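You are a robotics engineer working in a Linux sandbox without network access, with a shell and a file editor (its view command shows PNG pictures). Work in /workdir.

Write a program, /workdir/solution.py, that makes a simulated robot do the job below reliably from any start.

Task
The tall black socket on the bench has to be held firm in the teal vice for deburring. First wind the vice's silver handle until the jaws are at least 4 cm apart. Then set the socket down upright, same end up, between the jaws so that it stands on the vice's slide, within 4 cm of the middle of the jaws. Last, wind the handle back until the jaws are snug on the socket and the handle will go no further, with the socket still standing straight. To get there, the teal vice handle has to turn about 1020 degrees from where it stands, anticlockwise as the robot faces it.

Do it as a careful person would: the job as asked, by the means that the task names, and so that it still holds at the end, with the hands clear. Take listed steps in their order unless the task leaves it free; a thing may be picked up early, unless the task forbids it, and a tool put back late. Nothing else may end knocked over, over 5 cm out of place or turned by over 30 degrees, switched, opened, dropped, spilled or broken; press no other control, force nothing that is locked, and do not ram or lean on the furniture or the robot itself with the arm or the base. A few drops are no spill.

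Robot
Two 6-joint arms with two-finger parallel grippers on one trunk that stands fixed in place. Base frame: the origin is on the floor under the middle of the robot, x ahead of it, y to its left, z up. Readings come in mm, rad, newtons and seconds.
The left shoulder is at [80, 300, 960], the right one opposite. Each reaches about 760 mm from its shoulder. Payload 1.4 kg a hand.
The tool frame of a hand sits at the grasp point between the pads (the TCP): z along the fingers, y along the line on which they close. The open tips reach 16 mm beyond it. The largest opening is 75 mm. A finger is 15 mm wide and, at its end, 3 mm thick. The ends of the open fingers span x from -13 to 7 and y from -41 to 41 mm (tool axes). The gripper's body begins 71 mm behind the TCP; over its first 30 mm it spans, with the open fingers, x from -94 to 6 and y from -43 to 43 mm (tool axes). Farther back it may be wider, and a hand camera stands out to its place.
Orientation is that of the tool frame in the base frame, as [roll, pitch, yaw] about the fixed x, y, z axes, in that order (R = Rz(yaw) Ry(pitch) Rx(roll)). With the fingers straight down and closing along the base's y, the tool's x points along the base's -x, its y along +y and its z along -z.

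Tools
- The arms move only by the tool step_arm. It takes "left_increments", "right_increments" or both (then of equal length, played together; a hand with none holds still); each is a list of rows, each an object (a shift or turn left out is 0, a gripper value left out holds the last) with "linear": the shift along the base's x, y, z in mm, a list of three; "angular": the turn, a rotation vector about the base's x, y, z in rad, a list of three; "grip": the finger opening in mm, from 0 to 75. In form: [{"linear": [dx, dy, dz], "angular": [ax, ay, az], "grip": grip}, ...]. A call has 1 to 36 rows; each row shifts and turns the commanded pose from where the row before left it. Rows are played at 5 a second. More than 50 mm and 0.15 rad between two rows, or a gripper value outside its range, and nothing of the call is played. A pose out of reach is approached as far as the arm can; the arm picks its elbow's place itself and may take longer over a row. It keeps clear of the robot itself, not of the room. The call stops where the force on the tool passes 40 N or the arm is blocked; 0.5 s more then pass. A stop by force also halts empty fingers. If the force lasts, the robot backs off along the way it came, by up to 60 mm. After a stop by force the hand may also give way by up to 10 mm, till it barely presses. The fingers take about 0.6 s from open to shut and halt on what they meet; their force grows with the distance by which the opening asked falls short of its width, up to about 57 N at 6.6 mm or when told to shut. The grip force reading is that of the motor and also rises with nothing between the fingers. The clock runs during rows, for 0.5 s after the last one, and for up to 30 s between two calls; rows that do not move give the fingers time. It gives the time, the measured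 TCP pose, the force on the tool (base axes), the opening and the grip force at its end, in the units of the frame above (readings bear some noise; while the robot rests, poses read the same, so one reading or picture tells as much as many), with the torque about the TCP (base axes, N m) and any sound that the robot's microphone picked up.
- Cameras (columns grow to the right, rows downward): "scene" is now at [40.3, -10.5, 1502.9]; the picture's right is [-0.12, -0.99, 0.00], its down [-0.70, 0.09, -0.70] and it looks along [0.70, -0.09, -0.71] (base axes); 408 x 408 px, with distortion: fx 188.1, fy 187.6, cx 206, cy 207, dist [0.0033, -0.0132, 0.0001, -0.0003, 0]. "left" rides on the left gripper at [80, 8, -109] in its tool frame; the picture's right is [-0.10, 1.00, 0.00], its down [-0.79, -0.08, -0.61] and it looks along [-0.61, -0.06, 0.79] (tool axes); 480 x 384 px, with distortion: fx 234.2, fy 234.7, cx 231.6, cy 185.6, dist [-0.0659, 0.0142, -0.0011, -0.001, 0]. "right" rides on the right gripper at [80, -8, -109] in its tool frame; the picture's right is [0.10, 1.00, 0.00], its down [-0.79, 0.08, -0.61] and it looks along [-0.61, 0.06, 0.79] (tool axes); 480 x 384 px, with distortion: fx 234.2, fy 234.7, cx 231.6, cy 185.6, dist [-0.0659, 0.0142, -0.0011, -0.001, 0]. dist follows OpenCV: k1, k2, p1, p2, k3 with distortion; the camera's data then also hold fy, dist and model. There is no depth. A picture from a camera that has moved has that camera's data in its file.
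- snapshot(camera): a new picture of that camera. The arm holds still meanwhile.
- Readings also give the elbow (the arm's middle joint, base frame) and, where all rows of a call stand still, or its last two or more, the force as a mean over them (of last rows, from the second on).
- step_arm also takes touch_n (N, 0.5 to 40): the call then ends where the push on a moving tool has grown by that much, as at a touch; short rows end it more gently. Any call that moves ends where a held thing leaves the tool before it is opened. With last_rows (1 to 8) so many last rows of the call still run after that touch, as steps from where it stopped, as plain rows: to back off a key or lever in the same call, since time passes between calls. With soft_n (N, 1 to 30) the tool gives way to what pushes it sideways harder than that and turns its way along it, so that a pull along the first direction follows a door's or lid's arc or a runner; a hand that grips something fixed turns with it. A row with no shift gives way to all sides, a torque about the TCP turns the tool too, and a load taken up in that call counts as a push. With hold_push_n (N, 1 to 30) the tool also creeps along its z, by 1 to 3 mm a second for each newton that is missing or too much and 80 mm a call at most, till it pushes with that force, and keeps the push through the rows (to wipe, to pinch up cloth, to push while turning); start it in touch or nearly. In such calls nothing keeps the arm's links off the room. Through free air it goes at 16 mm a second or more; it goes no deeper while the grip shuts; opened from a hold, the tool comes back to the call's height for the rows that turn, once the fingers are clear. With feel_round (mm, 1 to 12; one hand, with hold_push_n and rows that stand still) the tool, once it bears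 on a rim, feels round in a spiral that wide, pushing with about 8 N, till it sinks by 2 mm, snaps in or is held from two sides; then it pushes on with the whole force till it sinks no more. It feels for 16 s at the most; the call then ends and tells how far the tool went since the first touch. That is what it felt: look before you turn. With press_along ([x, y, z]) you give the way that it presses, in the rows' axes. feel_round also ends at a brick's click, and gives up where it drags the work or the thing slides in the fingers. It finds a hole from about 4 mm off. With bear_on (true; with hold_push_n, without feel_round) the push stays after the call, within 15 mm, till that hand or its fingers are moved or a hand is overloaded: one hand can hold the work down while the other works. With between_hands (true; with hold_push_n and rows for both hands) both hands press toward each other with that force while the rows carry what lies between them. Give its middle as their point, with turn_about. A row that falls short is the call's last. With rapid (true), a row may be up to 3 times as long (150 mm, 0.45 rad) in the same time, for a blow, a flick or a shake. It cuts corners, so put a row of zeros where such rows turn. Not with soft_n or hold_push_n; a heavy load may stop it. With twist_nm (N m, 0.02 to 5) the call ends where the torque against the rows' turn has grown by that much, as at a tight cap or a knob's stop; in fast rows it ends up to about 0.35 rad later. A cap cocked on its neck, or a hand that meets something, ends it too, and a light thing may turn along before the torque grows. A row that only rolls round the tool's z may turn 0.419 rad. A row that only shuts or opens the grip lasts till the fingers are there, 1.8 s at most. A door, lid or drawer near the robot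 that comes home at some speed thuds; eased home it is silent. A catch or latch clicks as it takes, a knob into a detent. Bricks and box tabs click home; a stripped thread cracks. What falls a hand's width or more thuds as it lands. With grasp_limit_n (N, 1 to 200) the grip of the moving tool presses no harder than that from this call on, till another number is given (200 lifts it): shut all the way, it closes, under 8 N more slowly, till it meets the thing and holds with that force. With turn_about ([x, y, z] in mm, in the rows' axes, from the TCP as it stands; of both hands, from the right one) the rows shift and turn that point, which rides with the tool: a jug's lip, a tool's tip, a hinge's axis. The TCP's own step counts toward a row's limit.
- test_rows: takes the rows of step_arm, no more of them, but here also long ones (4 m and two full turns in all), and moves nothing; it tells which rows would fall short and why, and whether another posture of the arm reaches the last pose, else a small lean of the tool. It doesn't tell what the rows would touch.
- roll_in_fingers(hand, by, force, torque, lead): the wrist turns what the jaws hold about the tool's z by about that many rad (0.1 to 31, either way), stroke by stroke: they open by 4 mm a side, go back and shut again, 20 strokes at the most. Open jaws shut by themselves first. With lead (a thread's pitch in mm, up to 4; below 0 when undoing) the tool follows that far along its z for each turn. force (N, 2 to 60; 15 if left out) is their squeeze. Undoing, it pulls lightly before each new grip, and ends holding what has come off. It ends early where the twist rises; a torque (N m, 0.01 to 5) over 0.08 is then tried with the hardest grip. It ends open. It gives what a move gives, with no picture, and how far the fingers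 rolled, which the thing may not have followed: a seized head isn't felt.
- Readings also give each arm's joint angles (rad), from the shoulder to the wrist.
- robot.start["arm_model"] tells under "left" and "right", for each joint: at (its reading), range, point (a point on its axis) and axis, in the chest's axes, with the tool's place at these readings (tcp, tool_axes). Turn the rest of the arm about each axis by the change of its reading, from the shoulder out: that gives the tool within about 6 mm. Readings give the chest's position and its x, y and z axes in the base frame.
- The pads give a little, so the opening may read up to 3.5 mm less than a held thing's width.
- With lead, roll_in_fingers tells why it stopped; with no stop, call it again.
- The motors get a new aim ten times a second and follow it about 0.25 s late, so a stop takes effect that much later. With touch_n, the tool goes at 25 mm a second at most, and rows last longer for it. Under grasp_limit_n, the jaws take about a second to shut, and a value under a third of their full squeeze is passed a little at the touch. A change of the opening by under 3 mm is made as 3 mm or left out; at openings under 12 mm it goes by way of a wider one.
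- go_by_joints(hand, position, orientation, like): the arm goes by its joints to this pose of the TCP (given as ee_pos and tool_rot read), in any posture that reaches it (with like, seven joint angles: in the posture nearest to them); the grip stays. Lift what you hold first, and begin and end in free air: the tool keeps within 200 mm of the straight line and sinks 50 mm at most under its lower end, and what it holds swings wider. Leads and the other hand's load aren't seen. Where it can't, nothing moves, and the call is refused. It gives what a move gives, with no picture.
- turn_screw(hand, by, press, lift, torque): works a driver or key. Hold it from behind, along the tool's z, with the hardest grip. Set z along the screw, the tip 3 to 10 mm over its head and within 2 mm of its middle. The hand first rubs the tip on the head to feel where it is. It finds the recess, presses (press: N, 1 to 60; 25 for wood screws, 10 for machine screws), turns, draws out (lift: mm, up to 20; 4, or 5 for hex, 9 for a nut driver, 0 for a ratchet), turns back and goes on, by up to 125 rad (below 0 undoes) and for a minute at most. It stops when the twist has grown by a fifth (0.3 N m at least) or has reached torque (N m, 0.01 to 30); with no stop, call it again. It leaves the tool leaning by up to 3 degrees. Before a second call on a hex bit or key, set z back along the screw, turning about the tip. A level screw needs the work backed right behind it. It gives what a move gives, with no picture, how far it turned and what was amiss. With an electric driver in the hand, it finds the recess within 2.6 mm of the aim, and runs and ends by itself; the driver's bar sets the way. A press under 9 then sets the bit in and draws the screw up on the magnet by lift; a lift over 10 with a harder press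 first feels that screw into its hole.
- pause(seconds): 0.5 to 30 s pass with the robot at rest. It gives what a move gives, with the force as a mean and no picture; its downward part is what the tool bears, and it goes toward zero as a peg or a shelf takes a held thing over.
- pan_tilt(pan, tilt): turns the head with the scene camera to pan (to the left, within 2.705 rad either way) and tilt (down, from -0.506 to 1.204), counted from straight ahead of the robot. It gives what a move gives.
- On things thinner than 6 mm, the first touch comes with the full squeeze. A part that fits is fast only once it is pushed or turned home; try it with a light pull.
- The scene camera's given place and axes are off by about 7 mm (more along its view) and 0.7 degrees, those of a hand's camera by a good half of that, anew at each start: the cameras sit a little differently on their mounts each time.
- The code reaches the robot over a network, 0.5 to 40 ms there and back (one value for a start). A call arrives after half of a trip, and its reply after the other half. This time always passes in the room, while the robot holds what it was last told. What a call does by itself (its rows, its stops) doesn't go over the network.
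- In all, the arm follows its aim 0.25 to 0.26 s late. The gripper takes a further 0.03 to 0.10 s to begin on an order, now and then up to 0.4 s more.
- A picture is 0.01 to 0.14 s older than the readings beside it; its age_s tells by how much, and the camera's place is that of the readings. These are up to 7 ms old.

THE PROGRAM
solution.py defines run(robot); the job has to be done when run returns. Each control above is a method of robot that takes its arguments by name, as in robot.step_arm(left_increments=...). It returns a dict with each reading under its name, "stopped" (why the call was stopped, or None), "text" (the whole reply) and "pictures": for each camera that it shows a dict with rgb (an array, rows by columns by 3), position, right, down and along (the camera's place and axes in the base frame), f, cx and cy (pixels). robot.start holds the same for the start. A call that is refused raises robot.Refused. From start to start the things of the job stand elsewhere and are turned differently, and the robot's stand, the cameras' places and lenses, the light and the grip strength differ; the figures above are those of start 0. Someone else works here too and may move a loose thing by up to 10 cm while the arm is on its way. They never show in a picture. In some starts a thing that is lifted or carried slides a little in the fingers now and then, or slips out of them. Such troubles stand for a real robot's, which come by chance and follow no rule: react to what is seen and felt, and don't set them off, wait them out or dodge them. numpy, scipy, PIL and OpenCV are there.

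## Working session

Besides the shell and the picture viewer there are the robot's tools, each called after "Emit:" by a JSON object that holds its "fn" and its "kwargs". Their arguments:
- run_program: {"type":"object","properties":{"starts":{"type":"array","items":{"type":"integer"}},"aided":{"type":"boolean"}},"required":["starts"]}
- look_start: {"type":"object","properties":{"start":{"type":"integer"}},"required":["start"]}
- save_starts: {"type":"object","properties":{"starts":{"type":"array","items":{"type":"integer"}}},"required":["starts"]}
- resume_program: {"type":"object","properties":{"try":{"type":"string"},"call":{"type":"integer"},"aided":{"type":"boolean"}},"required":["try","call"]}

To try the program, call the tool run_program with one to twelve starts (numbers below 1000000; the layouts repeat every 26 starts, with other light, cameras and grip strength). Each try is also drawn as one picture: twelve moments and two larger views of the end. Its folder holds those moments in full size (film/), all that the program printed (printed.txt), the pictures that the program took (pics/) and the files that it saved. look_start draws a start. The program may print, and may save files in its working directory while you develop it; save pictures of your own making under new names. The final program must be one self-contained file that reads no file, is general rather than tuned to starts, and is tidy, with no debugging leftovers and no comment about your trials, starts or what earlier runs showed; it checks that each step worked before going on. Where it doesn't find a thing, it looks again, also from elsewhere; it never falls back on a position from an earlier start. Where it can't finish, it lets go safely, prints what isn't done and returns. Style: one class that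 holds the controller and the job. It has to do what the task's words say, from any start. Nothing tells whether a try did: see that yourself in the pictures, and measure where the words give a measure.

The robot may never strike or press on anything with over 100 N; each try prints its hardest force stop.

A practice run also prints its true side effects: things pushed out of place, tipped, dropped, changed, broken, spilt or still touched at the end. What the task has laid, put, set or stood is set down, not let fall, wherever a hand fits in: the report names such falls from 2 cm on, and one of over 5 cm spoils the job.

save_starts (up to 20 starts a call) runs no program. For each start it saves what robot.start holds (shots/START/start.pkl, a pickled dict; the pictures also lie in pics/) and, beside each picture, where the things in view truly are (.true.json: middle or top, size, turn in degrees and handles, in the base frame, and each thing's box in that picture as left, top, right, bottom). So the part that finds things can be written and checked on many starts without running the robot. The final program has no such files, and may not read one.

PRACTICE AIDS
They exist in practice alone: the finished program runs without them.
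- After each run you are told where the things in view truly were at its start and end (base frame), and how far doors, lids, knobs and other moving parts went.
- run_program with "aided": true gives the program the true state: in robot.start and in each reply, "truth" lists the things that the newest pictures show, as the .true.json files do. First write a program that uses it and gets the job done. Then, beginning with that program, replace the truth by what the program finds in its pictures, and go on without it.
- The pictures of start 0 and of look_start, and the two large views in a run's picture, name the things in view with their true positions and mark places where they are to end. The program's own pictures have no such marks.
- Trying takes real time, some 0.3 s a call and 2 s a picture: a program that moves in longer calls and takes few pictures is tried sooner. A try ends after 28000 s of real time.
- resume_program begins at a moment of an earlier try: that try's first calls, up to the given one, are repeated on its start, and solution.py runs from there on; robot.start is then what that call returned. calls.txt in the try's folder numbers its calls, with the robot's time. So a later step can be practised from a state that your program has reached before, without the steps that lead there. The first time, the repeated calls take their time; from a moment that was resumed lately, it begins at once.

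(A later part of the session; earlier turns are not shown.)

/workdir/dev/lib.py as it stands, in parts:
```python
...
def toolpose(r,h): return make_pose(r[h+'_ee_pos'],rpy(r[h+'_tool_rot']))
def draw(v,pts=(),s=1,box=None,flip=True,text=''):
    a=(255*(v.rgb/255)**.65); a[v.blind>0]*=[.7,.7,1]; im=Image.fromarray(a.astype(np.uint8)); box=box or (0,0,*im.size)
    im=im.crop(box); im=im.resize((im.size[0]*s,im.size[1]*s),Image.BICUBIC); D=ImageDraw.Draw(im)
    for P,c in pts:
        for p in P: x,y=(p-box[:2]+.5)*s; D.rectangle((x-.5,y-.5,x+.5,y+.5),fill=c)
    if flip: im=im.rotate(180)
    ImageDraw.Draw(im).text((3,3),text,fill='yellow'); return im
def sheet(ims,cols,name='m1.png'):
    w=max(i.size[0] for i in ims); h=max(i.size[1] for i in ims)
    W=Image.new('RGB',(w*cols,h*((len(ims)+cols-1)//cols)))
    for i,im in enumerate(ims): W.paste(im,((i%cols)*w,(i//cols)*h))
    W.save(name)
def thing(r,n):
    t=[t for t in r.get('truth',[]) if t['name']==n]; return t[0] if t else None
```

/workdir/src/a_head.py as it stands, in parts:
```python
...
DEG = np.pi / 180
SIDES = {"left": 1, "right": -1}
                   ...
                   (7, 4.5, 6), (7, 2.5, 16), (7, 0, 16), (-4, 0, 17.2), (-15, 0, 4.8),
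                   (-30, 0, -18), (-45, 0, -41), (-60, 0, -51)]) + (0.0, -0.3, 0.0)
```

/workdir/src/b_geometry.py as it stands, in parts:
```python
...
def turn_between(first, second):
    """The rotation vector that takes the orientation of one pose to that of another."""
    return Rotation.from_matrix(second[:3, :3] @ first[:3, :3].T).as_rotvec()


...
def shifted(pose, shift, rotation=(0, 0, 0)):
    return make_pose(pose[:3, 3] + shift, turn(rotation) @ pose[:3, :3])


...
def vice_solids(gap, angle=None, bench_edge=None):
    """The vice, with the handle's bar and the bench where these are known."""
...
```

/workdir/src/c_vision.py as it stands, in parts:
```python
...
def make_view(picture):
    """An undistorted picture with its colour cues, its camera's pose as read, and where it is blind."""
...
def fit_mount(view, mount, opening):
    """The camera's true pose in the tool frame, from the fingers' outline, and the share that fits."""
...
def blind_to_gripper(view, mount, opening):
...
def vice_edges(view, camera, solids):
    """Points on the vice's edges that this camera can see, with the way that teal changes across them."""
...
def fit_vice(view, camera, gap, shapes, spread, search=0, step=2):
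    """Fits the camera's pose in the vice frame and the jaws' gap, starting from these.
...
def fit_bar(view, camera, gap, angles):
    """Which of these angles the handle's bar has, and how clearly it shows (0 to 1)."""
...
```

```bash
cd /workdir && cat src/c_vision.py && cat dev/lib.py dev/v1.py
```

```text
# ---------------------------------------------------------------- pictures

def make_view(picture):
    """An undistorted picture with its colour cues, its camera's pose as read, and where it is blind."""
    focal, centre = np.array([picture["f"], picture["fy"]]), np.array([picture["cx"], picture["cy"]])
    matrix = np.vstack([np.c_[np.diag(focal), centre], Z])
    rgb = cv2.undistort(picture["rgb"], matrix, np.array(picture["dist"], float)).astype(np.float32)
    rgb = cv2.GaussianBlur(rgb, (0, 0), 0.6)
    soft = cv2.GaussianBlur(rgb, (0, 0), 0.8) + 12
    axes = Rotation.from_matrix(np.array([picture["right"], picture["down"], picture["along"]]).T).as_matrix()
    return Record(rgb=rgb, light=np.log(rgb.mean(2) + 8), focal=focal, centre=centre,
                  teal=np.log((0.7 * soft[..., 1] + 0.3 * soft[..., 2]) / soft[..., 0]),
                  pose=make_pose(picture["position"], axes),
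                  blind=np.pad(np.zeros(np.subtract(rgb.shape[:2], 8), np.uint8), 4, constant_values=1))


def project(view, camera, points):
    local = (points - camera[:3, 3]) @ camera[:3, :3]
    return local[..., :2] / np.maximum(local[..., 2:], 1) * view.focal + view.centre


def pixel_rays(view, camera, pixels):
    return np.c_[(pixels - view.centre) / view.focal, np.ones(len(pixels))] @ camera[:3, :3].T


def sample(image, pixels):
    """The image's values at the nearest pixels."""
    column, row = np.moveaxis(np.clip(pixels + 0.5, 0, np.subtract(image.shape[1::-1], 1)).astype(int), -1, 0)
    return image[row, column]


def normals_of(pixels, ahead):
    return unit(ahead - pixels)[..., ::-1] * (1, -1)


def find_edges(view, pixels, normals, reach, rise=None, cue=None):
    """How far along its normal each pixel's edge lies, and how clear that edge is (0 to 1).

    Where rise is not 0, only an edge at which the cue changes that way counts.
    """
    steps = np.arange(-reach - 2, reach + 2.01, 0.25)
    lines = (pixels[:, None] + steps[:, None] * normals[:, None]).astype(np.float32)
    colours = cv2.remap(view.rgb, lines, None, cv2.INTER_LINEAR, borderMode=cv2.BORDER_REPLICATE)
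    contrast = np.linalg.norm(colours[:, 11:-5] - colours[:, 5:-11], axis=2)
    steps = steps[8:-8]
    merit = np.sqrt(contrast) * np.exp(-(steps / reach) ** 2 / 2)
    if cue is not None:
        values = cv2.remap(cue, lines, None, cv2.INTER_LINEAR, borderMode=cv2.BORDER_REPLICATE)
        agrees = np.clip((values[:, 16:] - values[:, :-16]) * rise[:, None] / 0.2, 0.02, 1)
        merit *= np.where(rise[:, None] != 0, agrees, 1)
    contrast *= np.abs(steps - steps[merit.argmax(1), None]) < 1.6
    crest = np.maximum(contrast - 0.7 * contrast.max(1, keepdims=True), 0) + 1e-9
    return (crest * steps).sum(1) / crest.sum(1), np.clip(merit.max(1) / 4, 0, 1)


def fit_edges(place, targets, normals, weights, values, spread, reach):
    """The values for which place(values) lies on the edges found; spread holds them near zero."""
    def misses(scaled):
        return np.r_[((place(scaled * spread) - targets) * normals).sum(1) * weights, scaled * 0.7]

    result = least_squares(misses, values / spread, loss="soft_l1" if reach > 5 else "cauchy", f_scale=reach / 4)
    return result.x * spread, np.abs(((place(result.x * spread) - targets) * normals).sum(1))


def finger_outline(opening, side):
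    return (FINGER + Y * opening / 2) * (1, side, 1)


def fit_mount(view, mount, opening):
    """The camera's true pose in the tool frame, from the fingers' outline, and the share that fits."""
    fingers = [finger_outline(opening, side) for side in (1, -1)]
    starts, runs = np.vstack([f[:-1] for f in fingers]), np.vstack([np.diff(f, axis=0) for f in fingers])
    points = np.vstack([starts + runs * part for part in (0.17, 0.5, 0.83)])
    normals = normals_of(project(view, mount, points), project(view, mount, points + np.tile(runs, (3, 1)) / 100))
    shifts = np.array(list(product(range(-10, 11), range(-10, 11), range(-18, 19, 3)))) @ mount[:3, :3].T
    pixels = project(view, mount, points - shifts[:, None])
    contrast = np.abs(sample(view.light, pixels + 1.5 * normals) - sample(view.light, pixels - 1.5 * normals))
    shift = shifts[np.minimum(contrast, 0.3).sum(1).argmax()]

    def place(values):
        return project(view, mount, points - values)

    for reach in (4, 3, 2):
        offsets, weights = find_edges(view, place(shift), normals, reach)
        shift, misses = fit_edges(place, place(shift) + offsets[:, None] * normals, normals, weights,
                                  shift, np.full(3, 10.0), reach)
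    return shifted(mount, shift), np.mean((misses < 0.7) & (weights > 0.4))


def blind_to(view, camera, points):
    """Marks the part of the picture that is taken up by the convex body with these points."""
    hull = cv2.convexHull(project(view, camera, points).round().astype(np.int32))
    cv2.fillConvexPoly(view.blind, hull, 1)
    cv2.polylines(view.blind, [hull], True, 1, 6)


def blind_to_gripper(view, mount, opening):
    for side in (1, -1):
        finger = finger_outline(opening, side)
        base = np.array([(7, opening / 2 + 29, -60), (-60, opening / 2 + 29, -70)]) * (1, side, 1)
        blind_to(view, mount, finger[3:11])
        blind_to(view, mount, np.vstack([finger[:4], finger[10:], base]))
    view.blind[int(project(view, mount, np.array([-45.0, 0.0, -48.0]))[1]) - 4:] = 1


def kinds_at(view, camera, solids, pixels):
    depths = ray_depths(solids, camera[:3, 3], pixel_rays(view, camera, pixels))
    return np.where(np.isfinite(depths.min(0)), np.array([body.kind for body in solids])[depths.argmin(0)], "")


def vice_edges(view, camera, solids):
    """Points on the vice's edges that this camera can see, with the way that teal changes across them."""
    eye, parts = camera[:3, 3], []
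    for number, body in enumerate(solids):
        if body.kind in ("handle", "bench"):
            continue
        facing = np.einsum("ekj,ej->ek", body.normals, eye - body.edges[:, 0]) > 0
        sharp = (body.normals[:, 0] * body.normals[:, 1]).sum(1) < 0.7
        for start, end in body.edges[(facing[:, 0] != facing[:, 1]) | (facing.all(1) & sharp)]:
            count = int(min(np.linalg.norm(np.subtract(*project(view, camera, np.array([start, end])))) / 3, 50)) + 1
            points = start + np.outer((np.arange(count) + 0.5) / count, end - start)
            parts.append(np.c_[points, points + unit(end - start), np.full(count, number)])
    points, ahead, numbers = np.split(np.vstack(parts), [3, 6], axis=1)
    numbers = numbers[:, 0].astype(int)
    pixels = project(view, camera, points)
    normals = normals_of(pixels, project(view, camera, ahead))
    before, beyond = (kinds_at(view, camera, solids, pixels + side * normals) for side in (-1.5, 1.5))
    seen = ((ray_depths(solids, eye, points - eye).min(0) > 0.995) & ((points - eye) @ camera[:3, 2] > 20)
            & (sample(view.blind, pixels) == 0) & ((before != beyond) | (numbers == 0))
            & (before != "handle") & (beyond != "handle"))
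    return Record(points=points[seen], pixels=pixels[seen], normals=normals[seen],
                  rise=((beyond == "teal") * 1.0 - (before == "teal"))[seen],
                  moves=np.array([body.moves for body in solids])[numbers[seen]],
                  trust=np.array([1.0 if body.kind == "teal" else 0.5 for body in solids])[numbers[seen]])


def teal_map(view):
    """From -1 where the picture is surely not teal to 1 where it is; 0 where it is blind."""
    cast = np.clip(np.median(view.teal[view.light > np.median(view.light)]), -0.1, 0.1)
    return (np.clip((view.teal - cast / 2 - 0.17) / 0.08, -1, 1) * (view.blind == 0)).astype(np.float32)


def match_teal(view, camera, solids, reach, step):
    """The turn, scale and shift in the picture that lay the vice's teal parts best on its teal pixels."""
    teal = teal_map(view)[::step, ::step]
    grid = np.indices(teal.shape)[::-1].reshape(2, -1).T * step
    drawn = (kinds_at(view, camera, solids, grid) == "teal").reshape(teal.shape).astype(np.float32)
    if not drawn.any():
        return np.eye(2, 3)
    pattern = 2 * drawn - cv2.dilate(drawn, np.ones((9, 9)))
    middle, matches = tuple(np.argwhere(drawn).mean(0)[::-1]), []
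    for degrees, scale in product((0, -3, 3, -6, 6), (1, 0.94, 1.06, 0.88, 1.13)):
        warp = cv2.getRotationMatrix2D(middle, degrees, scale)
        fits = cv2.matchTemplate(np.pad(teal, reach // step), cv2.warpAffine(pattern, warp, teal.shape[::-1]),
                                 cv2.TM_CCORR)
        _, best, _, corner = cv2.minMaxLoc(fits)
        warp[:, 2] = (warp[:, 2] + corner - reach // step) * step
        matches.append((best / scale, warp))
    return max(matches, key=lambda match: match[0])[1]


def fit_vice(view, camera, gap, shapes, spread, search=0, step=2):
    """Fits the camera's pose in the vice frame and the jaws' gap, starting from these.

    shapes(gap) gives the solids; spread is how far position, orientation and gap may be off;
    search is how many pixels round the expected place the vice is looked for first.
    """
    def place(values):
        return project(view, shifted(camera, values[:3], values[3:6]),
                       edges.points - np.outer(edges.moves, X) * (values[6] - fitted[6]))

    fitted, share = np.zeros(7), 0.0
    for reach in ((0,) if search else ()) + (7, 5, 3, 2, 2):
        edges = vice_edges(view, shifted(camera, fitted[:3], fitted[3:6]), shapes(gap + fitted[6]))
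        if len(edges.points) < 20:
            return Record(camera=camera, gap=gap, share=0.0, count=0)
        if reach:
            reach = reach * step / 2 + (step < 2)
            offsets, weights = find_edges(view, edges.pixels, edges.normals, reach, edges.rise, view.teal)
        else:
            warp = match_teal(view, camera, shapes(gap), search, step)
            offsets = ((edges.pixels @ warp[:, :2].T + warp[:, 2] - edges.pixels) * edges.normals).sum(1)
            weights, reach = np.full(len(offsets), 0.1), 20
        fitted, misses = fit_edges(place, edges.pixels + offsets[:, None] * edges.normals, edges.normals,
                                   weights * edges.trust, fitted, np.asarray(spread, float), reach)
        share = np.average((misses < 1) & (weights > 0.3), weights=edges.trust)
    return Record(camera=shifted(camera, fitted[:3], fitted[3:6]), gap=gap + fitted[6], share=share,
                  count=len(edges.points))


def fit_bar(view, camera, gap, angles):
    """Which of these angles the handle's bar has, and how clearly it shows (0 to 1)."""
    spots = np.r_[np.arange(-60, -17, 3), np.arange(18, 61, 3)][:, None]
    along = np.array([bar_direction(angle) for angle in angles])[:, None]
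    points = (BAR_X - gap) * X + SCREW_HEIGHT * Z + spots * along
    aside = unit(np.cross(along, points - camera[:3, 3]))
    pixels = project(view, camera, points + np.array([-7.5, -2.5, 0, 2.5, 7.5])[:, None, None, None] * aside)
    colours = np.log(sample(view.rgb, pixels) + 12)
    contrast = np.minimum(*(np.linalg.norm(colours[1:4] - colours[side], axis=-1).mean(0) for side in (0, 4)))
    seen = sample(view.blind, pixels).max(0) == 0
    merit = (np.minimum(contrast, 0.6) / 0.6 * seen).sum(1) / np.maximum(seen.sum(1), 12)
    best = merit.argmax()
    crest = np.maximum(merit - 0.8 * merit[best], 1e-9) * (np.abs(angles - angles[best]) < 12 * DEG)
    return np.average(angles, weights=crest), merit[best]


def socket_edges(view, camera, middles, axes, solids=()):
    """The outline's pixels, their outward normals and which of them nothing hides."""
    eye = camera[:3, 3]
    points = socket_outline(middles, axes, eye)
    pixels = project(view, camera, points)
    normals = normals_of(pixels, project(view, camera, socket_outline(middles, axes, eye, 0.01)))
    normals *= np.sign(((pixels - pixels.mean(-2, keepdims=True)) * normals).sum(-1, keepdims=True))
    seen = sample(view.blind, pixels) == 0
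    if solids:
        seen &= ray_depths(solids, eye, points - eye).min(0) > 1
    return pixels, normals, seen


def search_socket(view, camera, middles, axes, solids=(), least_seen=16):
    """Which of these poses shows a dark socket against its surroundings best, and how well (up to 1)."""
    axes = np.broadcast_to(axes, middles.shape)
    depth = (middles - camera[:3, 3]) @ camera[:3, 2]
    core = project(view, camera, middles[:, None] + axes[:, None] * np.array([-30, 0, 20, 34])[:, None])
    dark = sample(view.light - cv2.blur(view.light, (71, 71)), core) < -0.15
    likely = np.flatnonzero((depth > 60) & (dark & (sample(view.blind, core) == 0)).any(1))
    if not len(likely):
        return middles[0], axes[0], 0.0
    merits = []
    for some in np.array_split(likely, len(likely) // 2000 + 1):
        pixels, normals, seen = socket_edges(view, camera, middles[some], axes[some], solids)
        normals *= np.maximum(2.5 * view.focal[0] / depth[some], 1.3)[:, None, None]
        inner, outer = sample(view.light, pixels - normals), sample(view.light, pixels + normals)
        body = np.sort(np.where(seen, inner, np.inf), axis=1)[np.arange(len(some)), seen.sum(1) // 3]
        marks = np.clip((outer - inner) / 0.35, -1, 1) - np.clip(inner - body[:, None] - 0.35, 0, 0.5)
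        merits.append((marks * seen).sum(1) / np.maximum(seen.sum(1), least_seen))
    merits = np.concatenate(merits)
    best = likely[merits.argmax()]
    return middles[best], axes[best], merits.max()


def fit_socket(view, camera, middle, axis, spread, solids=()):
    """Refines the socket's middle and axis; spread is how far each may be off."""
    def pose(values):
        return middle + values[:3], turn(values[3:]) @ axis

    def place(values):
        return project(view, camera, socket_outline(*pose(values), camera[:3, 3]))[seen]

    fitted, share = np.zeros(6), 0.0
    size = SOCKET_RADIUS * view.focal[0] / np.linalg.norm(middle - camera[:3, 3])
    for reach in np.clip(size * np.array([0.25, 0.15, 0.1, 0.05]), 1.5, 7).round():
        pixels, normals, seen = socket_edges(view, camera, *pose(fitted), solids)
        if seen.sum() < 5:
            return Record(middle=middle, axis=axis, share=0.0)
        pixels, normals = pixels[seen], normals[seen]
        offsets, weights = find_edges(view, pixels, normals, reach, np.ones(len(pixels)), view.light)
        fitted, misses = fit_edges(place, pixels + offsets[:, None] * normals, normals, 2 * weights,
                                   fitted, np.asarray(spread, float), reach * 2)
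        share = np.mean((misses < 1) & (weights > 0.3))
    return Record(middle=pose(fitted)[0], axis=pose(fitted)[1], share=share)
import sys,pickle,json,glob,time
from PIL import Image,ImageDraw
exec(''.join(open(f'/workdir/src/{n}.py').read() for n in('a_head','b_geometry','c_vision')))
np.set_printoptions(precision=2,suppress=True,linewidth=170)
def rpy(a): return Rotation.from_euler('xyz',a).as_matrix()
def toolpose(r,h): return make_pose(r[h+'_ee_pos'],rpy(r[h+'_tool_rot']))
def draw(v,pts=(),s=1,box=None,flip=True,text=''):
    a=(255*(v.rgb/255)**.65); a[v.blind>0]*=[.7,.7,1]; im=Image.fromarray(a.astype(np.uint8)); box=box or (0,0,*im.size)
    im=im.crop(box); im=im.resize((im.size[0]*s,im.size[1]*s),Image.BICUBIC); D=ImageDraw.Draw(im)
    for P,c in pts:
        for p in P: x,y=(p-box[:2]+.5)*s; D.rectangle((x-.5,y-.5,x+.5,y+.5),fill=c)
    if flip: im=im.rotate(180)
    ImageDraw.Draw(im).text((3,3),text,fill='yellow'); return im
def sheet(ims,cols,name='m1.png'):
    w=max(i.size[0] for i in ims); h=max(i.size[1] for i in ims)
    W=Image.new('RGB',(w*cols,h*((len(ims)+cols-1)//cols)))
    for i,im in enumerate(ims): W.paste(im,((i%cols)*w,(i//cols)*h))
    W.save(name)
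def thing(r,n):
    t=[t for t in r.get('truth',[]) if t['name']==n]; return t[0] if t else None
from lib import *
S=[];t=time.time(); Eo=pickle.load(open('dev/finger.pkl','rb'))[1]
for s in range(26):
    st=pickle.load(open(f'shots/{s}/start.pkl','rb'))
    for h in SIDES:
        v=make_view(st['pictures'][h]); nom=np.linalg.inv(toolpose(st,h))@v.pose
        m,q=fit_mount(v,nom,st[h+'_grip_width']); S.append(np.r_[m[:3,3]-nom[:3,3],q,nom[:3,3]])
S=np.array(S); print(time.time()-t); print(S[0::2].mean(0),S[1::2].mean(0),S.std(0)); print(np.sort(S[:,3])); print(np.abs(S[:,:3]-Eo[:,:3]).max(0))
```

```bash
cd /workdir && cat dev/kin.py dev/base.py dev/e4.py dev/e3.py
```

```text
import numpy as np, cv2
from scipy.spatial.transform import Rotation as Rot
def rv(v): return cv2.Rodrigues(np.asarray(v,float))[0]
def vr(R): return Rot.from_matrix(R).as_rotvec()
def rpy(a): return Rot.from_euler('xyz',a).as_matrix()
def torpy(R): return Rot.from_matrix(R).as_euler('xyz')
J=[0,1,3,4,5,6]
def tool(yaw,pitch,roll=0):
    """deg; pitch down"""
    R0=np.array([[0,0,1.],[0,1,0],[-1,0,0]])
    return rv([0,0,np.radians(yaw)])@rv([0,np.radians(pitch),0])@rv([np.radians(roll),0,0])@R0
class Arm:
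    def __init__(s,start,side):
        m=start['arm_model'][side]; s.side=side
        c=np.array(start['chest position'])
        s.q0=np.array(m['at'])[J]; s.ax=np.array(m['axis'])[J]; s.ax/=np.linalg.norm(s.ax,axis=1)[:,None]
        s.pt=np.array(m['point'])[J]+c; s.rng=np.array(m['range'])[J]
        s.p0=np.array(m['tcp'])+c; s.R0=Rot.from_matrix(np.array(m['tool_axes']).T).as_matrix()
    def fk(s,q,jac=False):
        R=np.eye(3); t=np.zeros(3); A=[];P=[]
        for a,p,d in zip(s.ax,s.pt,q-s.q0):
            A.append(R@a);P.append(R@p+t)
            r=rv(a*d); t=R@(p-r@p)+t; R=R@r
        p=R@s.p0+t; Rt=R@s.R0
        if not jac: return p,Rt
        A=np.array(A);P=np.array(P)
        return p,Rt,np.vstack([np.cross(A,p-P).T,A.T]),P
    def ik(s,p,R,q=None,margin=0.0):
        q=np.array([0,.8,1.3,0,1.57,0.]) if q is None else q.copy()
        lo=s.rng[:,0]+margin; hi=s.rng[:,1]-margin; lo[2]=max(lo[2],0.5)
        W=np.array([1,1,1,200,200,200.])
        for i in range(100):
            pp,RR,Jm,_=s.fk(q,True)
            e=np.r_[p-pp,vr(R@RR.T)]*W
            if np.linalg.norm(e)<0.05: break
            Jw=Jm*W[:,None]
            d=np.linalg.solve(Jw.T@Jw+100*np.eye(6),Jw.T@e)
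            d*=min(1,0.4/np.abs(d).max())
            q=np.clip(q+d,lo,hi)
        return q,np.linalg.norm(e)
import pickle
np.set_printoptions(precision=2,suppress=True,linewidth=170)
class X:
    def __init__(s,robot):
        s.r=robot; s.last=robot.start; s.log=[]
        st=robot.start
        s.A={h:Arm(st,h) for h in('left','right')}
        s.cmd={h:s.pose(h) for h in s.A}
    def pose(s,h): return np.array(s.last[h+'_ee_pos']),rpy(s.last[h+'_tool_rot'])
    def q(s,h): return np.array(s.last[h+'_joint angles'])[J]
    def call(s,name,tag='',**k):
        r=getattr(s.r,name)(**k)
        if 'left_ee_pos' in r: s.last=r
        s.log.append((name,tag,k,dict(r),dict(s.cmd)))
        return r
    def rows(s,h,p,R,step=25,ang=0.1,grip=None):
        p0,R0=s.cmd[h]; d=np.asarray(p,float)-p0; w=vr(R@R0.T)
        n=int(max(1,np.ceil(np.linalg.norm(d)/step),np.ceil(np.linalg.norm(w)/ang)))
        rows=[{'linear':(d/n).tolist(),'angular':(w/n).tolist()} for i in range(n)]
        if grip is not None: rows[0]['grip']=grip
        return rows
    def move(s,h,p,R,step=25,ang=0.1,grip=None,tag='',**k):
        s.cmd[h]=s.pose(h) if getattr(s,'rebase',False) else s.cmd[h]
        rows=s.rows(h,p,R,step,ang,grip)+[{}]*2
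        s.cmd[h]=(np.asarray(p,float),R)
        for i in range(0,len(rows),36):
            r=s.call('step_arm',tag,**{h+'_increments':rows[i:i+36]},**k)
            if r['stopped']: break
        s.rep(h,tag)
        return r
    def rep(s,h,tag=''):
        p,R=s.pose(h); pc,Rc=s.cmd[h]; r=s.last
        print(tag,h,'t',r['time_s'],'p',p,'dp',p-pc,'dR',np.degrees(vr(R@Rc.T)),'q',s.q(h),'F',r[h+'_contact_force'],'T',r[h+'_wrist_torque'],'g',r[h+'_grip_width'],r[h+'_grip_force'],r['stopped'])
    def snap(s,c,tag=''): return s.call('snapshot',tag,camera=c)
    def save(s): pickle.dump((dict(s.r.start),s.log),open('log.pkl','wb'))
def thing(r,n): return [t for t in r['truth'] if t['name']==n][0]
def jrows(A,q0,q1,step=30,ang=0.1):
    n=1
    while True:
        P=[A.fk(q0+(q1-q0)*t) for t in np.linspace(0,1,n+1)]
        rows=[(b[0]-a[0],vr(b[1]@a[1].T)) for a,b in zip(P,P[1:])]
        if max(max(np.linalg.norm(d)/step,np.linalg.norm(w)/ang) for d,w in rows)<=1: break
        n+=1
    return [{'linear':d.tolist(),'angular':w.tolist()} for d,w in rows]
def jmove(x,h,p,R,tag='',grip=None):
    A=x.A[h]
    q0,_=A.ik(*x.cmd[h],x.q(h))
    q1,e=A.ik(np.asarray(p,float),R,margin=0.04)
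    if e>1: print('IK short',tag,e)
    rows=jrows(A,q0,q1)+[{}]*2
    if grip is not None: rows[0]['grip']=grip
    x.cmd[h]=A.fk(q1)
    for i in range(0,len(rows),36):
        r=x.call('step_arm',tag,**{h+'_increments':rows[i:i+36]})
        for k in r:
            if 'reach' in k: print(k,r[k])
    x.rep(h,tag)
def run(robot):
    x=X(robot); T={}; g='right'
    def sock(tag=''):
        s=[t for t in x.last.get('truth',[]) if t['name']=='impact socket']
        if s: T['s']=s[0]
        print('   S',tag,[(t['centre'],t['tilt']) for t in s],x.last[g+'_grip_width'],x.last['stopped'],[ (k,v) for k,v in x.last.items() if 'sound' in k or 'hear' in k])
        return np.array(T['s']['centre'])
    def see(c,tag=''):
        r=x.snap(c,tag); x.last=dict(x.last,truth=r['truth'])
    def fine(h,p,R,tag='',n=2):
        for i in range(n):
            pm,Rm=x.pose(h); pc,Rc=x.cmd[h]
            if np.linalg.norm(p-pm)<1.2: break
            x.move(h,pc+p-pm,R@Rm.T@Rc,tag=tag+' fine')
    def rel(h,d,tag='',**k):
        pc,Rc=x.cmd[h]; r=x.move(h,pc+d,Rc,tag=tag,**k)
        if r['stopped']: x.cmd[h]=x.pose(h)
        return sock(tag)
    try:
        S=sock('start'); H0=np.array(thing(robot.start,'teal vice handle')['centre']); th=24
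        def yaw(h,p): return np.degrees(np.arctan2(p[1]-x.A[h].pt[0][1],p[0]-60))
        jmove(x,g,H0+[-130,-150,30],tool(10,30),'pre'); see(g,'pre'); sock('pre')
        for it in range(4):
            S=np.array(T['s']['centre']); R=tool(yaw(g,S),th); f=tool(yaw(g,S),0)[:,2]
            p=np.r_[S[:2],903]-0*f
            jmove(x,g,p-70*f+[0,0,20],R,'pregrasp'); see(g,'pregrasp')
            if np.linalg.norm(sock('pregrasp')-S)>4: continue
            x.move(g,p,R,tag='grasp'); sock('in'); fine(g,p,R); see(g,'at')
            if np.linalg.norm(sock('at')-S)<10: break
            rel(g,-70*f+[0,0,20],'back')
        rel(g,0,'shut',grip=0)
        rel(g,np.array([0,0,45]),'lift1'); see(g,'lift1')
        for d in ([0,0,50],[0,0,55],[0,50,0],[0,40,0],[0,-40,0],[0,-50,0],[0,0,-55],[0,0,-50]):
            rel(g,np.array(d),'carry')
            if x.last[g+'_grip_width']<25: print('DROPPED',x.last['text']); see(g,'dropped'); see('scene','dropped'); sock(); return
        see(g,'end'); rel(g,np.array([0,0,-45]),'down'); rel(g,0,'open',grip=60)
    finally: x.save()
def run(robot):
    x=X(robot); T={}
    def see(c,tag=''):
        r=x.snap(c,tag)
        for t in r['truth']: T[t['name']]=t
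        s=[t for t in r['truth'] if t['name']=='impact socket']
        hh=[t for t in r['truth'] if t['name']=='teal vice handle']
        print('   see',c,tag,[(t['centre'],t['tilt']) for t in s],[t['now'] for t in hh])
    def stop(r,h):
        if r['stopped']: x.cmd[h]=x.pose(h); print('STOP',r['text'].split('\n')[-1])
    def fine(h,p,R,tag='',n=2):
        for i in range(n):
            pm,Rm=x.pose(h); pc,Rc=x.cmd[h]
            if np.linalg.norm(p-pm)<1.2: break
            stop(x.move(h,pc+p-pm,R@Rm.T@Rc,tag=tag+' fine'),h); print('      err',x.pose(h)[0]-p)
    def rel(h,d,tag='',**k):
        pc,Rc=x.cmd[h]; stop(x.move(h,pc+d,Rc,tag=tag,**k),h)
    try:
        for t in robot.start['truth']: T[t['name']]=t
        H0=np.array(T['teal vice handle']['centre'])-[3,0,0]
        h='right'
        def P(roll,back,a):
            R=tool(0,0,roll); return H0+[-back-(a-1620)/60,0,0]+R[:,0]*44,R
        def arc(a,b,back,a0,a1,grip=None,**k):
            n=int(np.ceil(abs(b-a)/7.5)); rows=[]
            for t in np.linspace(0,1,n+1)[1:]:
                p,R=P(a+(b-a)*t,back,a0+(a1-a0)*t); rows+=x.rows(h,p,R,50,0.15); x.cmd[h]=(p,R)
            r=x.call('step_arm','arc',**{h+'_increments':rows+[{}]*2},**k); x.rep(h,f'arc {a} {b}'); stop(r,h); return r
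        def stroke(a,sg,**k):
            jmove(x,h,*P(90*sg,50,a),'stand',grip=40); see(h,'stand')
            x.move(h,*P(90*sg,4,a),tag='in'); rel(h,0,'shut',grip=0)
            r=arc(90*sg,-90*sg,4,a,a+180*sg,**k)
            return r
        def leave():
            x.cmd[h]=x.pose(h); rel(h,0,'open',grip=40); rel(h,np.array([-46,0,0]),'out')
        jmove(x,h,H0+[-130,-150,30],tool(10,30),'pre'); see(h,'pre')
        a=1620
        for k in range(7 if False else 6):
            stroke(a,1); a+=180; leave()
        stroke(a,1); a+=180; leave(); see(h,'opened')
        S=np.array(T['impact socket']['centre']); Gl=H0+[90,0,0]
        def yaw(h,p): return np.degrees(np.arctan2(p[1]-x.A[h].pt[0][1],p[0]-60))
        def ok(h,p,th): 
            return x.A[h].ik(p,tool(yaw(h,p),th),margin=0.04)[1]<1
        plan=[(th,g) for th in range(26,0,-2) for g in('right','left') if ok(g,np.r_[S[:2]+[5,0],905],th) and ok(g,np.r_[Gl[:2],1015],th)]
        th,g=plan[0]; print('PLAN',th,g)
        jmove(x,h,[400,-300,950],tool(0,40),'park',grip=75)
        if g=='left': jmove(x,g,H0+[-130,50,60],tool(-30,40),'pre')
        for it in range(3):
            S=np.array(T['impact socket']['centre']); R=tool(yaw(g,S),th); f=tool(yaw(g,S),0)[:,2]
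            p=np.r_[S[:2],903]-4*f
            jmove(x,g,p-70*f+[0,0,20],R,'pregrasp'); see(g,'pregrasp'); see('scene')
            if np.linalg.norm(T['impact socket']['centre']-S)<4: break
        x.move(g,p,R,tag='grasp'); fine(g,p,R); see(g,'at')
        if np.linalg.norm(T['impact socket']['centre']-S)>10: print('MOVED LATE'); return
        rel(g,0,'shut',grip=0); see(g,'shut')
        rel(g,np.array([0,0,25]),'lift1'); see(g,'lift1')
        rel(g,np.array([0,0,95]),'lift2'); see(g,'lift2')
        sg=-1 if g=='right' else 1
        R=tool(yaw(g,Gl),th); f=tool(yaw(g,Gl),0)[:,2]
        p=np.r_[Gl[:2],1018]-4*f
        jmove(x,g,p+[-60,sg*110,0],R,'far'); see(g,'far')
        x.move(g,p+[0,sg*90,0],R,tag='side'); fine(g,p+[0,sg*90,0],R); see(g,'side')
        if x.last[g+'_grip_width']<25: print('DROPPED'); see('scene'); return
        S=np.array(T['impact socket']['centre']); print('socket off',S-Gl)
        rel(g,np.array([Gl[0]-S[0],0,0]),'x'); see(g,'side')
        rel(g,np.array([0,-sg*40,0]),'enter',step=10); see(g,'enter')
        rel(g,np.array([0,-sg*45,0]),'enter',step=10); see(g,'enter')
        for k in range(5):
            rel(g,np.array([0,0,-6]),'down',step=3); see(g,'down')
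        rel(g,0,'open',grip=48); see(g,'open')
        rel(g,np.array([0,0,40])-30*f,'up'); see(g,'up')
        rel(g,-110*f,'back'); see(g,'back'); see('scene')
        jmove(x,g,[400,300*sg,950],tool(0,40),'park',grip=75)
        jmove(x,h,H0+[-130,-150,30],tool(10,30),'pre')
        for k in range(6):
            r=stroke(a,-1,twist_nm=0.8); a-=180; see(h,'end')
            if r['stopped'] or 'twist' in r['text']: print(r['text']); break
            leave()
        leave(); see(h,'done')
    finally: x.save()
```

```bash
cd /workdir && cat > dev/v1.py <<'E'
from lib import *
S=[];t=time.time(); Eo=pickle.load(open('dev/finger.pkl','rb'))[1]; ims=[]
for s in range(26):
    st=pickle.load(open(f'shots/{s}/start.pkl','rb'))
    for h in SIDES:
        v=make_view(st['pictures'][h]); nom=np.linalg.inv(toolpose(st,h))@v.pose
        m,q=fit_mount(v,nom,st[h+'_grip_width']); S.append(np.r_[m[:3,3]-nom[:3,3],q,nom[:3,3],np.degrees(Rotation.from_matrix(nom[:3,:3]).as_rotvec())])
        print(s,h,S[-1],Eo[len(S)-1])
E
python3 dev/v1.py; python3 - <<'E'
import pickle
st=pickle.load(open('/workdir/shots/0/start.pkl','rb'))
print(st.keys()); print({k:(v if k!='rgb' else v.shape) for k,v in st['pictures']['left'].items()}); print(st['arm_model'])
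E
cat shots/0/pics/*scene.true.json
```

```text
0 left [  -0.48    2.59    5.54    0.71   79.65    7.44 -109.72  -28.45  -31.28   91.73] [-0.12  2.16  5.54  0.01 -0.01 -0.01]
0 right [  -0.06   -0.75    5.28    0.83   79.82   -8.15 -108.8   -30.54  -27.64   81.14] [-0.02 -1.03  5.81 -0.   -0.    0.  ]
1 left [   1.21    3.66    1.34    0.79   80.05    7.95 -109.61  -28.53  -31.34   91.81] [ 1.75  4.04  1.37  0.   -0.01  0.  ]
1 right [   3.88    2.12    4.05    0.92   79.8    -7.62 -108.46  -30.57  -27.72   81.14] [ 3.94  2.55  5.23 -0.   -0.    0.  ]
2 left [   1.85   -1.37    2.66    0.75   79.95    8.   -109.87  -28.47  -31.29   91.79] [ 2.4  -1.14  2.89  0.   -0.01  0.  ]
2 right [   6.47   -1.24  -10.19    0.86   77.45   -7.17 -105.57  -30.57  -27.69   81.07] [ 4.12 -0.4  -5.89 -0.   -0.    0.  ]
3 left [   0.91   -3.8     4.83    0.89   79.85    8.24 -109.88  -28.41  -31.37   91.86] [ 1.21 -3.85  4.33  0.   -0.   -0.  ]
3 right [  -1.57   -1.13    1.12    0.82   79.7    -7.76 -108.9   -30.46  -27.75   81.24] [-1.33 -0.93  2.22  0.   -0.01 -0.  ]
4 left [  -1.71    3.26   -0.07    0.6    79.91    7.44 -109.84  -28.47  -31.39   91.79] [-1.45  2.49 -0.97 -0.01 -0.01  0.01]
4 right [   0.08   -2.02    1.6     0.88   80.21   -8.37 -108.1   -30.57  -27.66   81.11] [ 0.66 -2.17  3.   -0.   -0.    0.  ]
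5 left [  -4.39   -3.34    3.49    0.83   79.9     8.35 -109.59  -28.4   -31.33   91.77] [-4.09 -3.37  3.59 -0.   -0.01  0.  ]
5 right [   0.6    -1.2     7.08    0.88   79.66   -7.81 -108.6   -30.61  -27.65   81.11] [ 0.27 -0.98  7.76 -0.   -0.   -0.  ]
6 left [   1.32   -1.35   -5.2     0.81   80.37    7.14 -109.56  -28.51  -31.39   91.65] [ 1.56 -1.82 -5.35  0.01 -0.   -0.  ]
6 right [   6.05   -1.56   -0.      0.89   80.06   -8.43 -108.46  -30.54  -27.71   81.04] [ 6.12 -2.28  1.12  0.   -0.   -0.01]
7 left [  -2.68   -7.43    0.17    0.83   79.68    7.63 -109.66  -28.45  -31.38   91.77] [-2.33 -8.12 -0.03 -0.   -0.01 -0.  ]
7 right [   4.85   -1.1     1.74    0.76   79.83   -7.83 -108.52  -30.45  -27.75   81.17] [ 5.17 -1.57  2.93 -0.01 -0.    0.  ]
8 left [   2.85   -1.56    4.64    0.69   79.99    7.59 -109.59  -28.43  -31.33   91.82] [ 2.9  -2.19  4.63 -0.01 -0.    0.01]
8 right [  -1.62    2.5     4.07    0.83   80.25   -8.39 -108.58  -30.6   -27.72   81.06] [-1.04  2.11  5.11 -0.   -0.    0.  ]
9 left [  -1.72   -1.06    3.38    0.83   80.47    7.7  -109.57  -28.56  -31.36   91.7 ] [-1.7  -1.28  3.66 -0.   -0.    0.  ]
9 right [   3.8     0.36    0.35    0.88   80.35   -8.05 -108.44  -30.7   -27.65   81.08] [ 4.52  0.71  1.68  0.   -0.01 -0.  ]
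10 left [   7.66    1.79   -2.1     0.86   80.09    7.39 -109.69  -28.45  -31.4    91.77] [ 7.75  1.36 -1.98  0.   -0.    0.  ]
10 right [   0.18   -1.94   -0.19    0.89   80.43   -8.08 -108.55  -30.57  -27.76   81.16] [ 0.65 -2.08  0.87  0.   -0.   -0.  ]
11 left [   2.17    1.03    7.13    0.74   79.63    7.86 -109.69  -28.54  -31.37   91.68] [ 3.62  1.49  4.73 -0.01 -0.01  0.01]
11 right [   2.96    2.04   -0.24    0.89   79.73   -8.4  -108.58  -30.68  -27.67   81.02] [ 3.44  2.45  0.89  0.   -0.01  0.  ]
12 left [  -3.08   -1.47    6.57    0.81   79.91    8.61 -109.89  -28.39  -31.42   91.81] [-3.11 -1.31  6.42  0.   -0.   -0.  ]
12 right [   5.68   -2.01   -0.44    0.86   79.51   -7.39 -108.35  -30.53  -27.79   81.15] [ 5.3  -1.53  0.76  0.   -0.   -0.  ]
13 left [  -5.21   -3.55    4.56    0.88   79.95    7.88 -109.54  -28.4   -31.37   91.86] [-5.25 -3.86  4.77 -0.   -0.    0.  ]
13 right [  -1.16   -2.66    2.8     0.88   80.28   -8.48 -108.21  -30.6   -27.71   81.19] [-0.77 -3.02  4.03  0.   -0.    0.  ]
14 left [  -0.61   -2.08    6.14    0.82   79.72    7.61 -109.81  -28.44  -31.2    91.82] [ 0.47 -1.7   4.89 -0.   -0.01  0.01]
14 right [  -4.33   -1.6     3.78    0.9    79.97   -8.08 -108.77  -30.57  -27.66   81.09] [-3.96 -1.55  4.43  0.   -0.   -0.  ]
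15 left [  -2.58    1.34    5.94    0.88   79.87    7.75 -109.9   -28.51  -31.48   91.84] [-2.78  0.69  5.83 -0.   -0.    0.  ]
15 right [   1.22    2.4     1.24    0.71   80.02   -8.03 -108.78  -30.62  -27.75   81.15] [ 1.06  1.86  1.45 -0.01  0.    0.  ]
16 left [  -6.47   -1.85    6.89    0.83   80.58    7.96 -109.67  -28.51  -31.34   91.92] [-0.22  0.86 -0.73 -0.   -0.01  0.  ]
16 right [  -0.78    1.74    3.71    0.85   80.11   -7.89 -108.38  -30.7   -27.68   81.19] [-0.57  1.97  4.81 -0.   -0.    0.  ]
17 left [  -2.09    0.02    2.34    0.74   80.03    7.65 -109.89  -28.38  -31.34   91.79] [-1.47 -0.32  2.33 -0.   -0.01  0.  ]
17 right [   5.57    1.9    -6.44    0.86   80.43   -7.87 -108.    -30.57  -27.74   81.1 ] [ 6.62  2.25 -4.7   0.   -0.01  0.  ]
18 left [   3.36   -1.43   -0.51    0.81   79.85    8.13 -109.64  -28.48  -31.37   91.73] [ 3.16 -1.6  -0.47  0.   -0.   -0.  ]
18 right [  -0.22   -6.93   -4.6     0.82   79.67   -7.56 -108.75  -30.57  -27.74   81.02] [ 0.1  -6.17 -3.67  0.   -0.01  0.  ]
19 left [   3.4    -0.67    4.41    0.81   80.23    8.21 -109.66  -28.42  -31.34   91.77] [ 3.16 -0.65  5.31  0.   -0.   -0.  ]
19 right [  -2.49    3.34    3.84    0.79   80.2    -7.47 -108.33  -30.6   -27.84   81.13] [-2.3   3.56  4.72  0.01 -0.   -0.01]
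20 left [   3.02    0.22    0.68    0.89   79.55    7.84 -109.64  -28.38  -31.44   91.73] [ 2.71  0.1   0.3   0.   -0.    0.  ]
20 right [  -3.81    5.36    7.65    0.85   80.2    -8.06 -108.62  -30.53  -27.75   81.06] [-3.22  5.35  8.57  0.   -0.01 -0.  ]
21 left [   1.28   -2.06    2.91    0.82   79.98    8.12 -109.71  -28.46  -31.47   91.85] [ 1.69 -2.57  2.64  0.   -0.01 -0.  ]
21 right [  -1.69   -1.17    0.57    0.88   79.93   -7.61 -108.48  -30.66  -27.84   81.2 ] [-1.81 -0.86  1.45  0.   -0.   -0.  ]
22 left [  -4.53    2.15    7.26    0.89   80.27    8.22 -109.58  -28.47  -31.48   91.8 ] [-4.83  2.17  8.89  0.   -0.    0.  ]
22 right [   1.7     2.95   -3.04    0.85   80.22   -7.47 -108.91  -30.49  -27.78   81.18] [ 2.45  3.   -2.24  0.   -0.01 -0.  ]
23 left [  -1.42    0.67    4.39    0.83   80.62    7.88 -109.54  -28.53  -31.27   91.84] [ 2.82  2.1  -0.37 -0.   -0.01  0.  ]
23 right [   0.17    3.23    7.47    0.86   80.4    -7.63 -108.85  -30.65  -27.64   81.17] [ 0.72  3.94  8.05  0.   -0.   -0.  ]
24 left [   3.54   -2.57  -10.44    0.79   78.44    7.38 -106.93  -28.31  -31.32   91.75] [ 2.21 -3.72 -7.73 -0.   -0.   -0.  ]
24 right [  -2.1    -3.88   -2.23    0.88   80.41   -7.91 -108.78  -30.38  -27.67   81.15] [-1.11 -3.95 -1.34 -0.   -0.    0.  ]
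25 left [  -2.69    4.18    9.02    0.81   80.46    7.77 -109.81  -28.47  -31.36   91.72] [-2.35  4.07  9.69  0.01 -0.   -0.  ]
25 right [   0.55   -3.15    6.47    0.88   80.56   -7.86 -108.41  -30.59  -27.78   81.1 ] [ 1.25 -3.13  7.48 -0.   -0.   -0.  ]
dict_keys(['stopped', 'text', 'time_s', 'left_ee_pos', 'left_tool_rot', 'left_contact_force', 'left_wrist_torque', 'left_grip_width', 'left_grip_force', 'left_joint angles', 'left_elbow', 'right_ee_pos', 'right_tool_rot', 'right_contact_force', 'right_wrist_torque', 'right_grip_width', 'right_grip_force', 'right_joint angles', 'right_elbow', 'chest position', 'chest axes', 'head pan, tilt', 'pictures', 'arm_model'])
{'position': array([ 316. ,  308.2, 1002.3]), 'right': array([0.1019, 0.9947, 0.0011]), 'down': array([ 0.7939, -0.0821,  0.6026]), 'along': array([ 0.5996, -0.0605, -0.798 ]), 'f': 234.2, 'cx': 231.6, 'cy': 185.6, 'fy': 234.7, 'dist': array([-0.0659,  0.0142, -0.0011, -0.001 ,  0.    ]), 'model': 'radial', 'age_s': 0.048, 'rgb': (384, 480, 3)}
{'left': {'at': [0.0007, 0.46007, 0.0, 1.61129, 1.08088, 1.57324, -0.00419], 'range': [[-2.58309, 3.01942], [-1.53589, 2.05949], [0.0, 0.0], [0.03491, 3.05433], [-1.53589, 1.53589], [0.03491, 3.10669], [-2.05949, 2.05949]], 'point': [[60.0, 300.0, -40.9], [80.0, 300.0, 0.0], [80.0, 300.0, 0.0], [197.2, 299.9, 236.5], [441.0, 299.7, 171.6], [479.7, 299.7, 97.2], [439.8, 299.9, 62.3]], 'axis': [[0.0, 0.0, -1.0], [0.0006, 1.0, 0.0], [0.0, 0.0, 0.0], [0.0006, 1.0, 0.0], [0.0006, 1.0, 0.0], [0.9999, -0.0006, -0.0108], [0.0108, -0.0025, 0.9999]], 'slides': [False, False, False, False, False, False, False], 'tcp': [394.4, 300.4, -68.2], 'tool_axes': [[-0.9999, 0.0049, 0.0108], [0.0049, 1.0, 0.0024], [-0.0108, 0.0025, -0.9999]]}, 'right': {'at': [-0.00471, 0.46897, 0.0, 1.62874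, 1.04598, 1.56364, -0.00471], 'range': [[-2.58309, 3.01942], [-1.53589, 2.05949], [0.0, 0.0], [0.03491, 3.05433], [-1.53589, 1.53589], [0.03491, 3.10669], [-2.05949, 2.05949]], 'point': [[60.0, -300.0, -40.9], [80.0, -300.1, 0.0], [80.0, -300.1, 0.0], [199.3, -300.6, 235.5], [441.3, -301.8, 164.1], [480.6, -302.0, 90.1], [441.0, -301.5, 54.8]], 'axis': [[0.0, 0.0, 1.0], [0.0047, 1.0, 0.0], [0.0, 0.0, 0.0], [0.0047, 1.0, 0.0], [0.0047, 1.0, 0.0], [-1.0, 0.0047, 0.0021], [-0.002, 0.0072, -1.0]], 'slides': [False, False, False, False, False, False, False], 'tcp': [396.8, -300.6, -76.1], 'tool_axes': [[-1.0, -0.0001, 0.002], [0.0, 1.0, 0.0072], [-0.002, 0.0072, -1.0]]}}
{"time_s": 0.0, "things": [{"name": "teal vice handle", "centre": [633.0, 70.0, 915.0], "handles": [[630.0, 115.0, 915.0]], "moves": "turns", "axis": [-1.0, 0.0, 0.0], "pivot": [633.0, 70.0, 915.0], "now": 1620.0, "shut_open": [0.0, 2880.0], "box": [156, 204, 190, 213]}, {"name": "impact socket", "centre": [710.0, -150.0, 877.0], "size": [35.0, 35.0, 75.0], "yaw": -90.0, "tilt": 0, "foot_top_z": [840.0, 915.0], "box": [216, 191, 225, 207]}, {"name": "teal vice jaws", "top": [729.0, 70.0, 937.0], "size": [110.0, 25.0], "yaw": -90.0}, {"name": "socket", "centre": [700.0, 251.0, 859.0], "size": [39.0, 39.0, 38.0], "yaw": -90.0, "tilt": 0, "foot_top_z": [840.0, 878.0], "box": [131, 205, 141, 216]}, {"name": "teal vice jaw", "centre": [722.0, 70.0, 930.0], "moves": "slides", "axis": [-1.0, 0.0, 0.0], "now": 27.0, "shut_open": [0.0, 48.0], "box": [156, 180, 186, 210]}]}
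```

```bash
cd /workdir && sed -i 's/(-60, 0, -51)\]) + (0.0, -0.3, 0.0)/(-60, 0, -51)]) - (0.3, 0.3, 2.1)/' src/a_head.py && cat >> dev/lib.py <<'E'
def looks(run):
    start,log=pickle.load(open(f'/workdir/runs/{run}/log.pkl','rb')); last=start; mounts={}
    H=thing(start,'teal vice handle'); O=np.array([H['pivot'][0]+110,H['pivot'][1],840.]); ang=1620
    for h in SIDES:
        v=make_view(start['pictures'][h]); nom=np.linalg.inv(toolpose(start,h))@v.pose
        mounts[h]=fit_mount(v,nom,start[h+'_grip_width'])[0]
    S=thing(start,'impact socket')
    for i,(name,tag,k,r,cmd) in enumerate(log):
        if 'left_ee_pos' in r: last=r
        if thing(r,'teal vice handle'): ang=thing(r,'teal vice handle')['now']
        S=thing(r,'impact socket') or S
        if name=='snapshot':
            c=k['camera']; v=make_view(r['pictures'][c]); cam=v.pose
            if c!='scene':
                cam=toolpose(last,c)@mounts[c]; blind_to_gripper(v,mounts[c],last[c+'_grip_width'])
            yield Record(i=i,tag=tag,c=c,view=v,camera=shifted(cam,-O),O=O,ang=ang,gap=ang/60,last=last,mount=mounts.get(c),S=np.array(S['centre'])-O,tilt=S['tilt'],
                         tool=shifted(toolpose(last,c),-O) if c!='scene' else None)
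E
cat > dev/v2.py <<'E'
from lib import *
ims=[]
for run in sys.argv[1:]:
  for L in looks(run):
    if L.c=='scene' or L.tag not in('pre','stand','opened','done','back','far'): continue
    t=time.time(); shapes=lambda g: vice_solids(g,None,-110)
    f=fit_vice(L.view,L.camera,L.gap,shapes,[12,12,12,.04,.04,.04,2],search=60,step=4 if 0 else 2)
    d=(f.camera@np.linalg.inv(L.mount))[:3,3]-L.tool[:3,3]
    a,m=fit_bar(L.view,f.camera,f.gap,np.arange(0,180,2)*DEG)
    print(run,L.i,L.tag,'dt %.2f'%(time.time()-t),d,np.degrees(turn_between(L.camera,f.camera)),'gap %.1f %.1f share %.2f n %d'%(L.gap,f.gap,f.share,f.count),'bar %.0f %.2f true %.0f'%(a/DEG,m,(90-(L.ang-1620))%180))
    e=vice_edges(L.view,f.camera,shapes(f.gap)); ims.append(draw(L.view,[(e.pixels,'red')],text=f'{run} {L.i} {L.tag}'))
sheet(ims[:20],4)
E
python3 dev/v2.py 007_start2
```

```text
007_start2 1 pre dt 0.28 [-5.    0.26  4.46] [ 1.02 -0.21 -1.02] gap 27.0 28.0 share 0.83 n 217 bar 90 0.99 true 90
007_start2 3 stand dt 0.24 [-5.26 -4.13  3.76] [ 1.4  -0.58 -0.21] gap 27.0 27.2 share 0.77 n 311 bar 90 0.97 true 90
007_start2 10 stand dt 0.23 [-7.41 -2.46  2.99] [ 1.32 -0.55 -0.01] gap 30.0 30.3 share 0.81 n 302 bar 91 0.97 true 92
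007_start2 17 stand dt 0.26 [-7.17 -2.44  3.14] [ 1.34 -0.64  0.08] gap 33.0 33.4 share 0.81 n 307 bar 92 0.97 true 91
007_start2 24 stand dt 0.25 [-6.16 -2.47  3.92] [ 1.37 -0.49  0.05] gap 36.0 35.7 share 0.87 n 311 bar 91 1.00 true 90
007_start2 31 stand dt 0.24 [-6.57 -2.44  4.06] [ 1.4  -0.48 -0.  ] gap 39.0 38.7 share 0.86 n 320 bar 92 1.00 true 91
007_start2 38 stand dt 0.25 [-6.93 -2.37  4.08] [ 1.29 -0.58 -0.03] gap 42.0 42.8 share 0.84 n 337 bar 92 1.00 true 90
007_start2 45 stand dt 0.23 [-4.75 -4.55  3.24] [ 1.33 -0.65 -0.34] gap 42.0 41.7 share 0.80 n 311 bar 91 0.97 true 91
007_start2 51 opened dt 0.23 [-5.62 -4.79  1.95] [ 1.17 -0.12 -0.51] gap 45.0 45.1 share 0.83 n 313 bar 93 0.97 true 92
007_start2 67 far dt 0.24 [-3.62 -0.92  0.74] [ 0.59  0.33 -1.13] gap 45.0 44.4 share 0.81 n 343 bar 96 1.00 true 92
007_start2 93 back dt 0.26 [-14.23  -1.52  -2.42] [ 2.29 -1.5  -1.39] gap 45.0 50.5 share 0.74 n 389 bar 169 0.92 true 92
007_start2 98 stand dt 0.22 [-5.29 -4.89  2.19] [ 1.09 -0.11 -0.57] gap 45.0 45.2 share 0.86 n 290 bar 93 0.97 true 92
007_start2 106 stand dt 0.23 [-7.68 -2.81  1.67] [ 1.11 -0.23 -0.3 ] gap 42.0 42.6 share 0.83 n 303 bar 90 0.97 true 88
007_start2 114 stand dt 0.23 [-7.44 -3.03  2.01] [ 1.09 -0.24 -0.27] gap 39.0 39.3 share 0.83 n 292 bar 92 0.95 true 90
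007_start2 122 stand dt 0.25 [-8.32 -2.    2.55] [ 1.46 -0.69  0.16] gap 36.2 37.3 share 0.76 n 353 bar 77 0.97 true 76
007_start2 131 stand dt 0.26 [-4.5  -4.23  0.4 ] [ 1.37 -0.64 -0.16] gap 34.9 33.4 share 0.55 n 511 bar 159 0.91 true 157
007_start2 138 done dt 0.24 [-9.82 -3.72  0.13] [ 1.21 -0.53 -0.15] gap 34.8 38.3 share 0.84 n 258 bar 164 1.00 true 160
```

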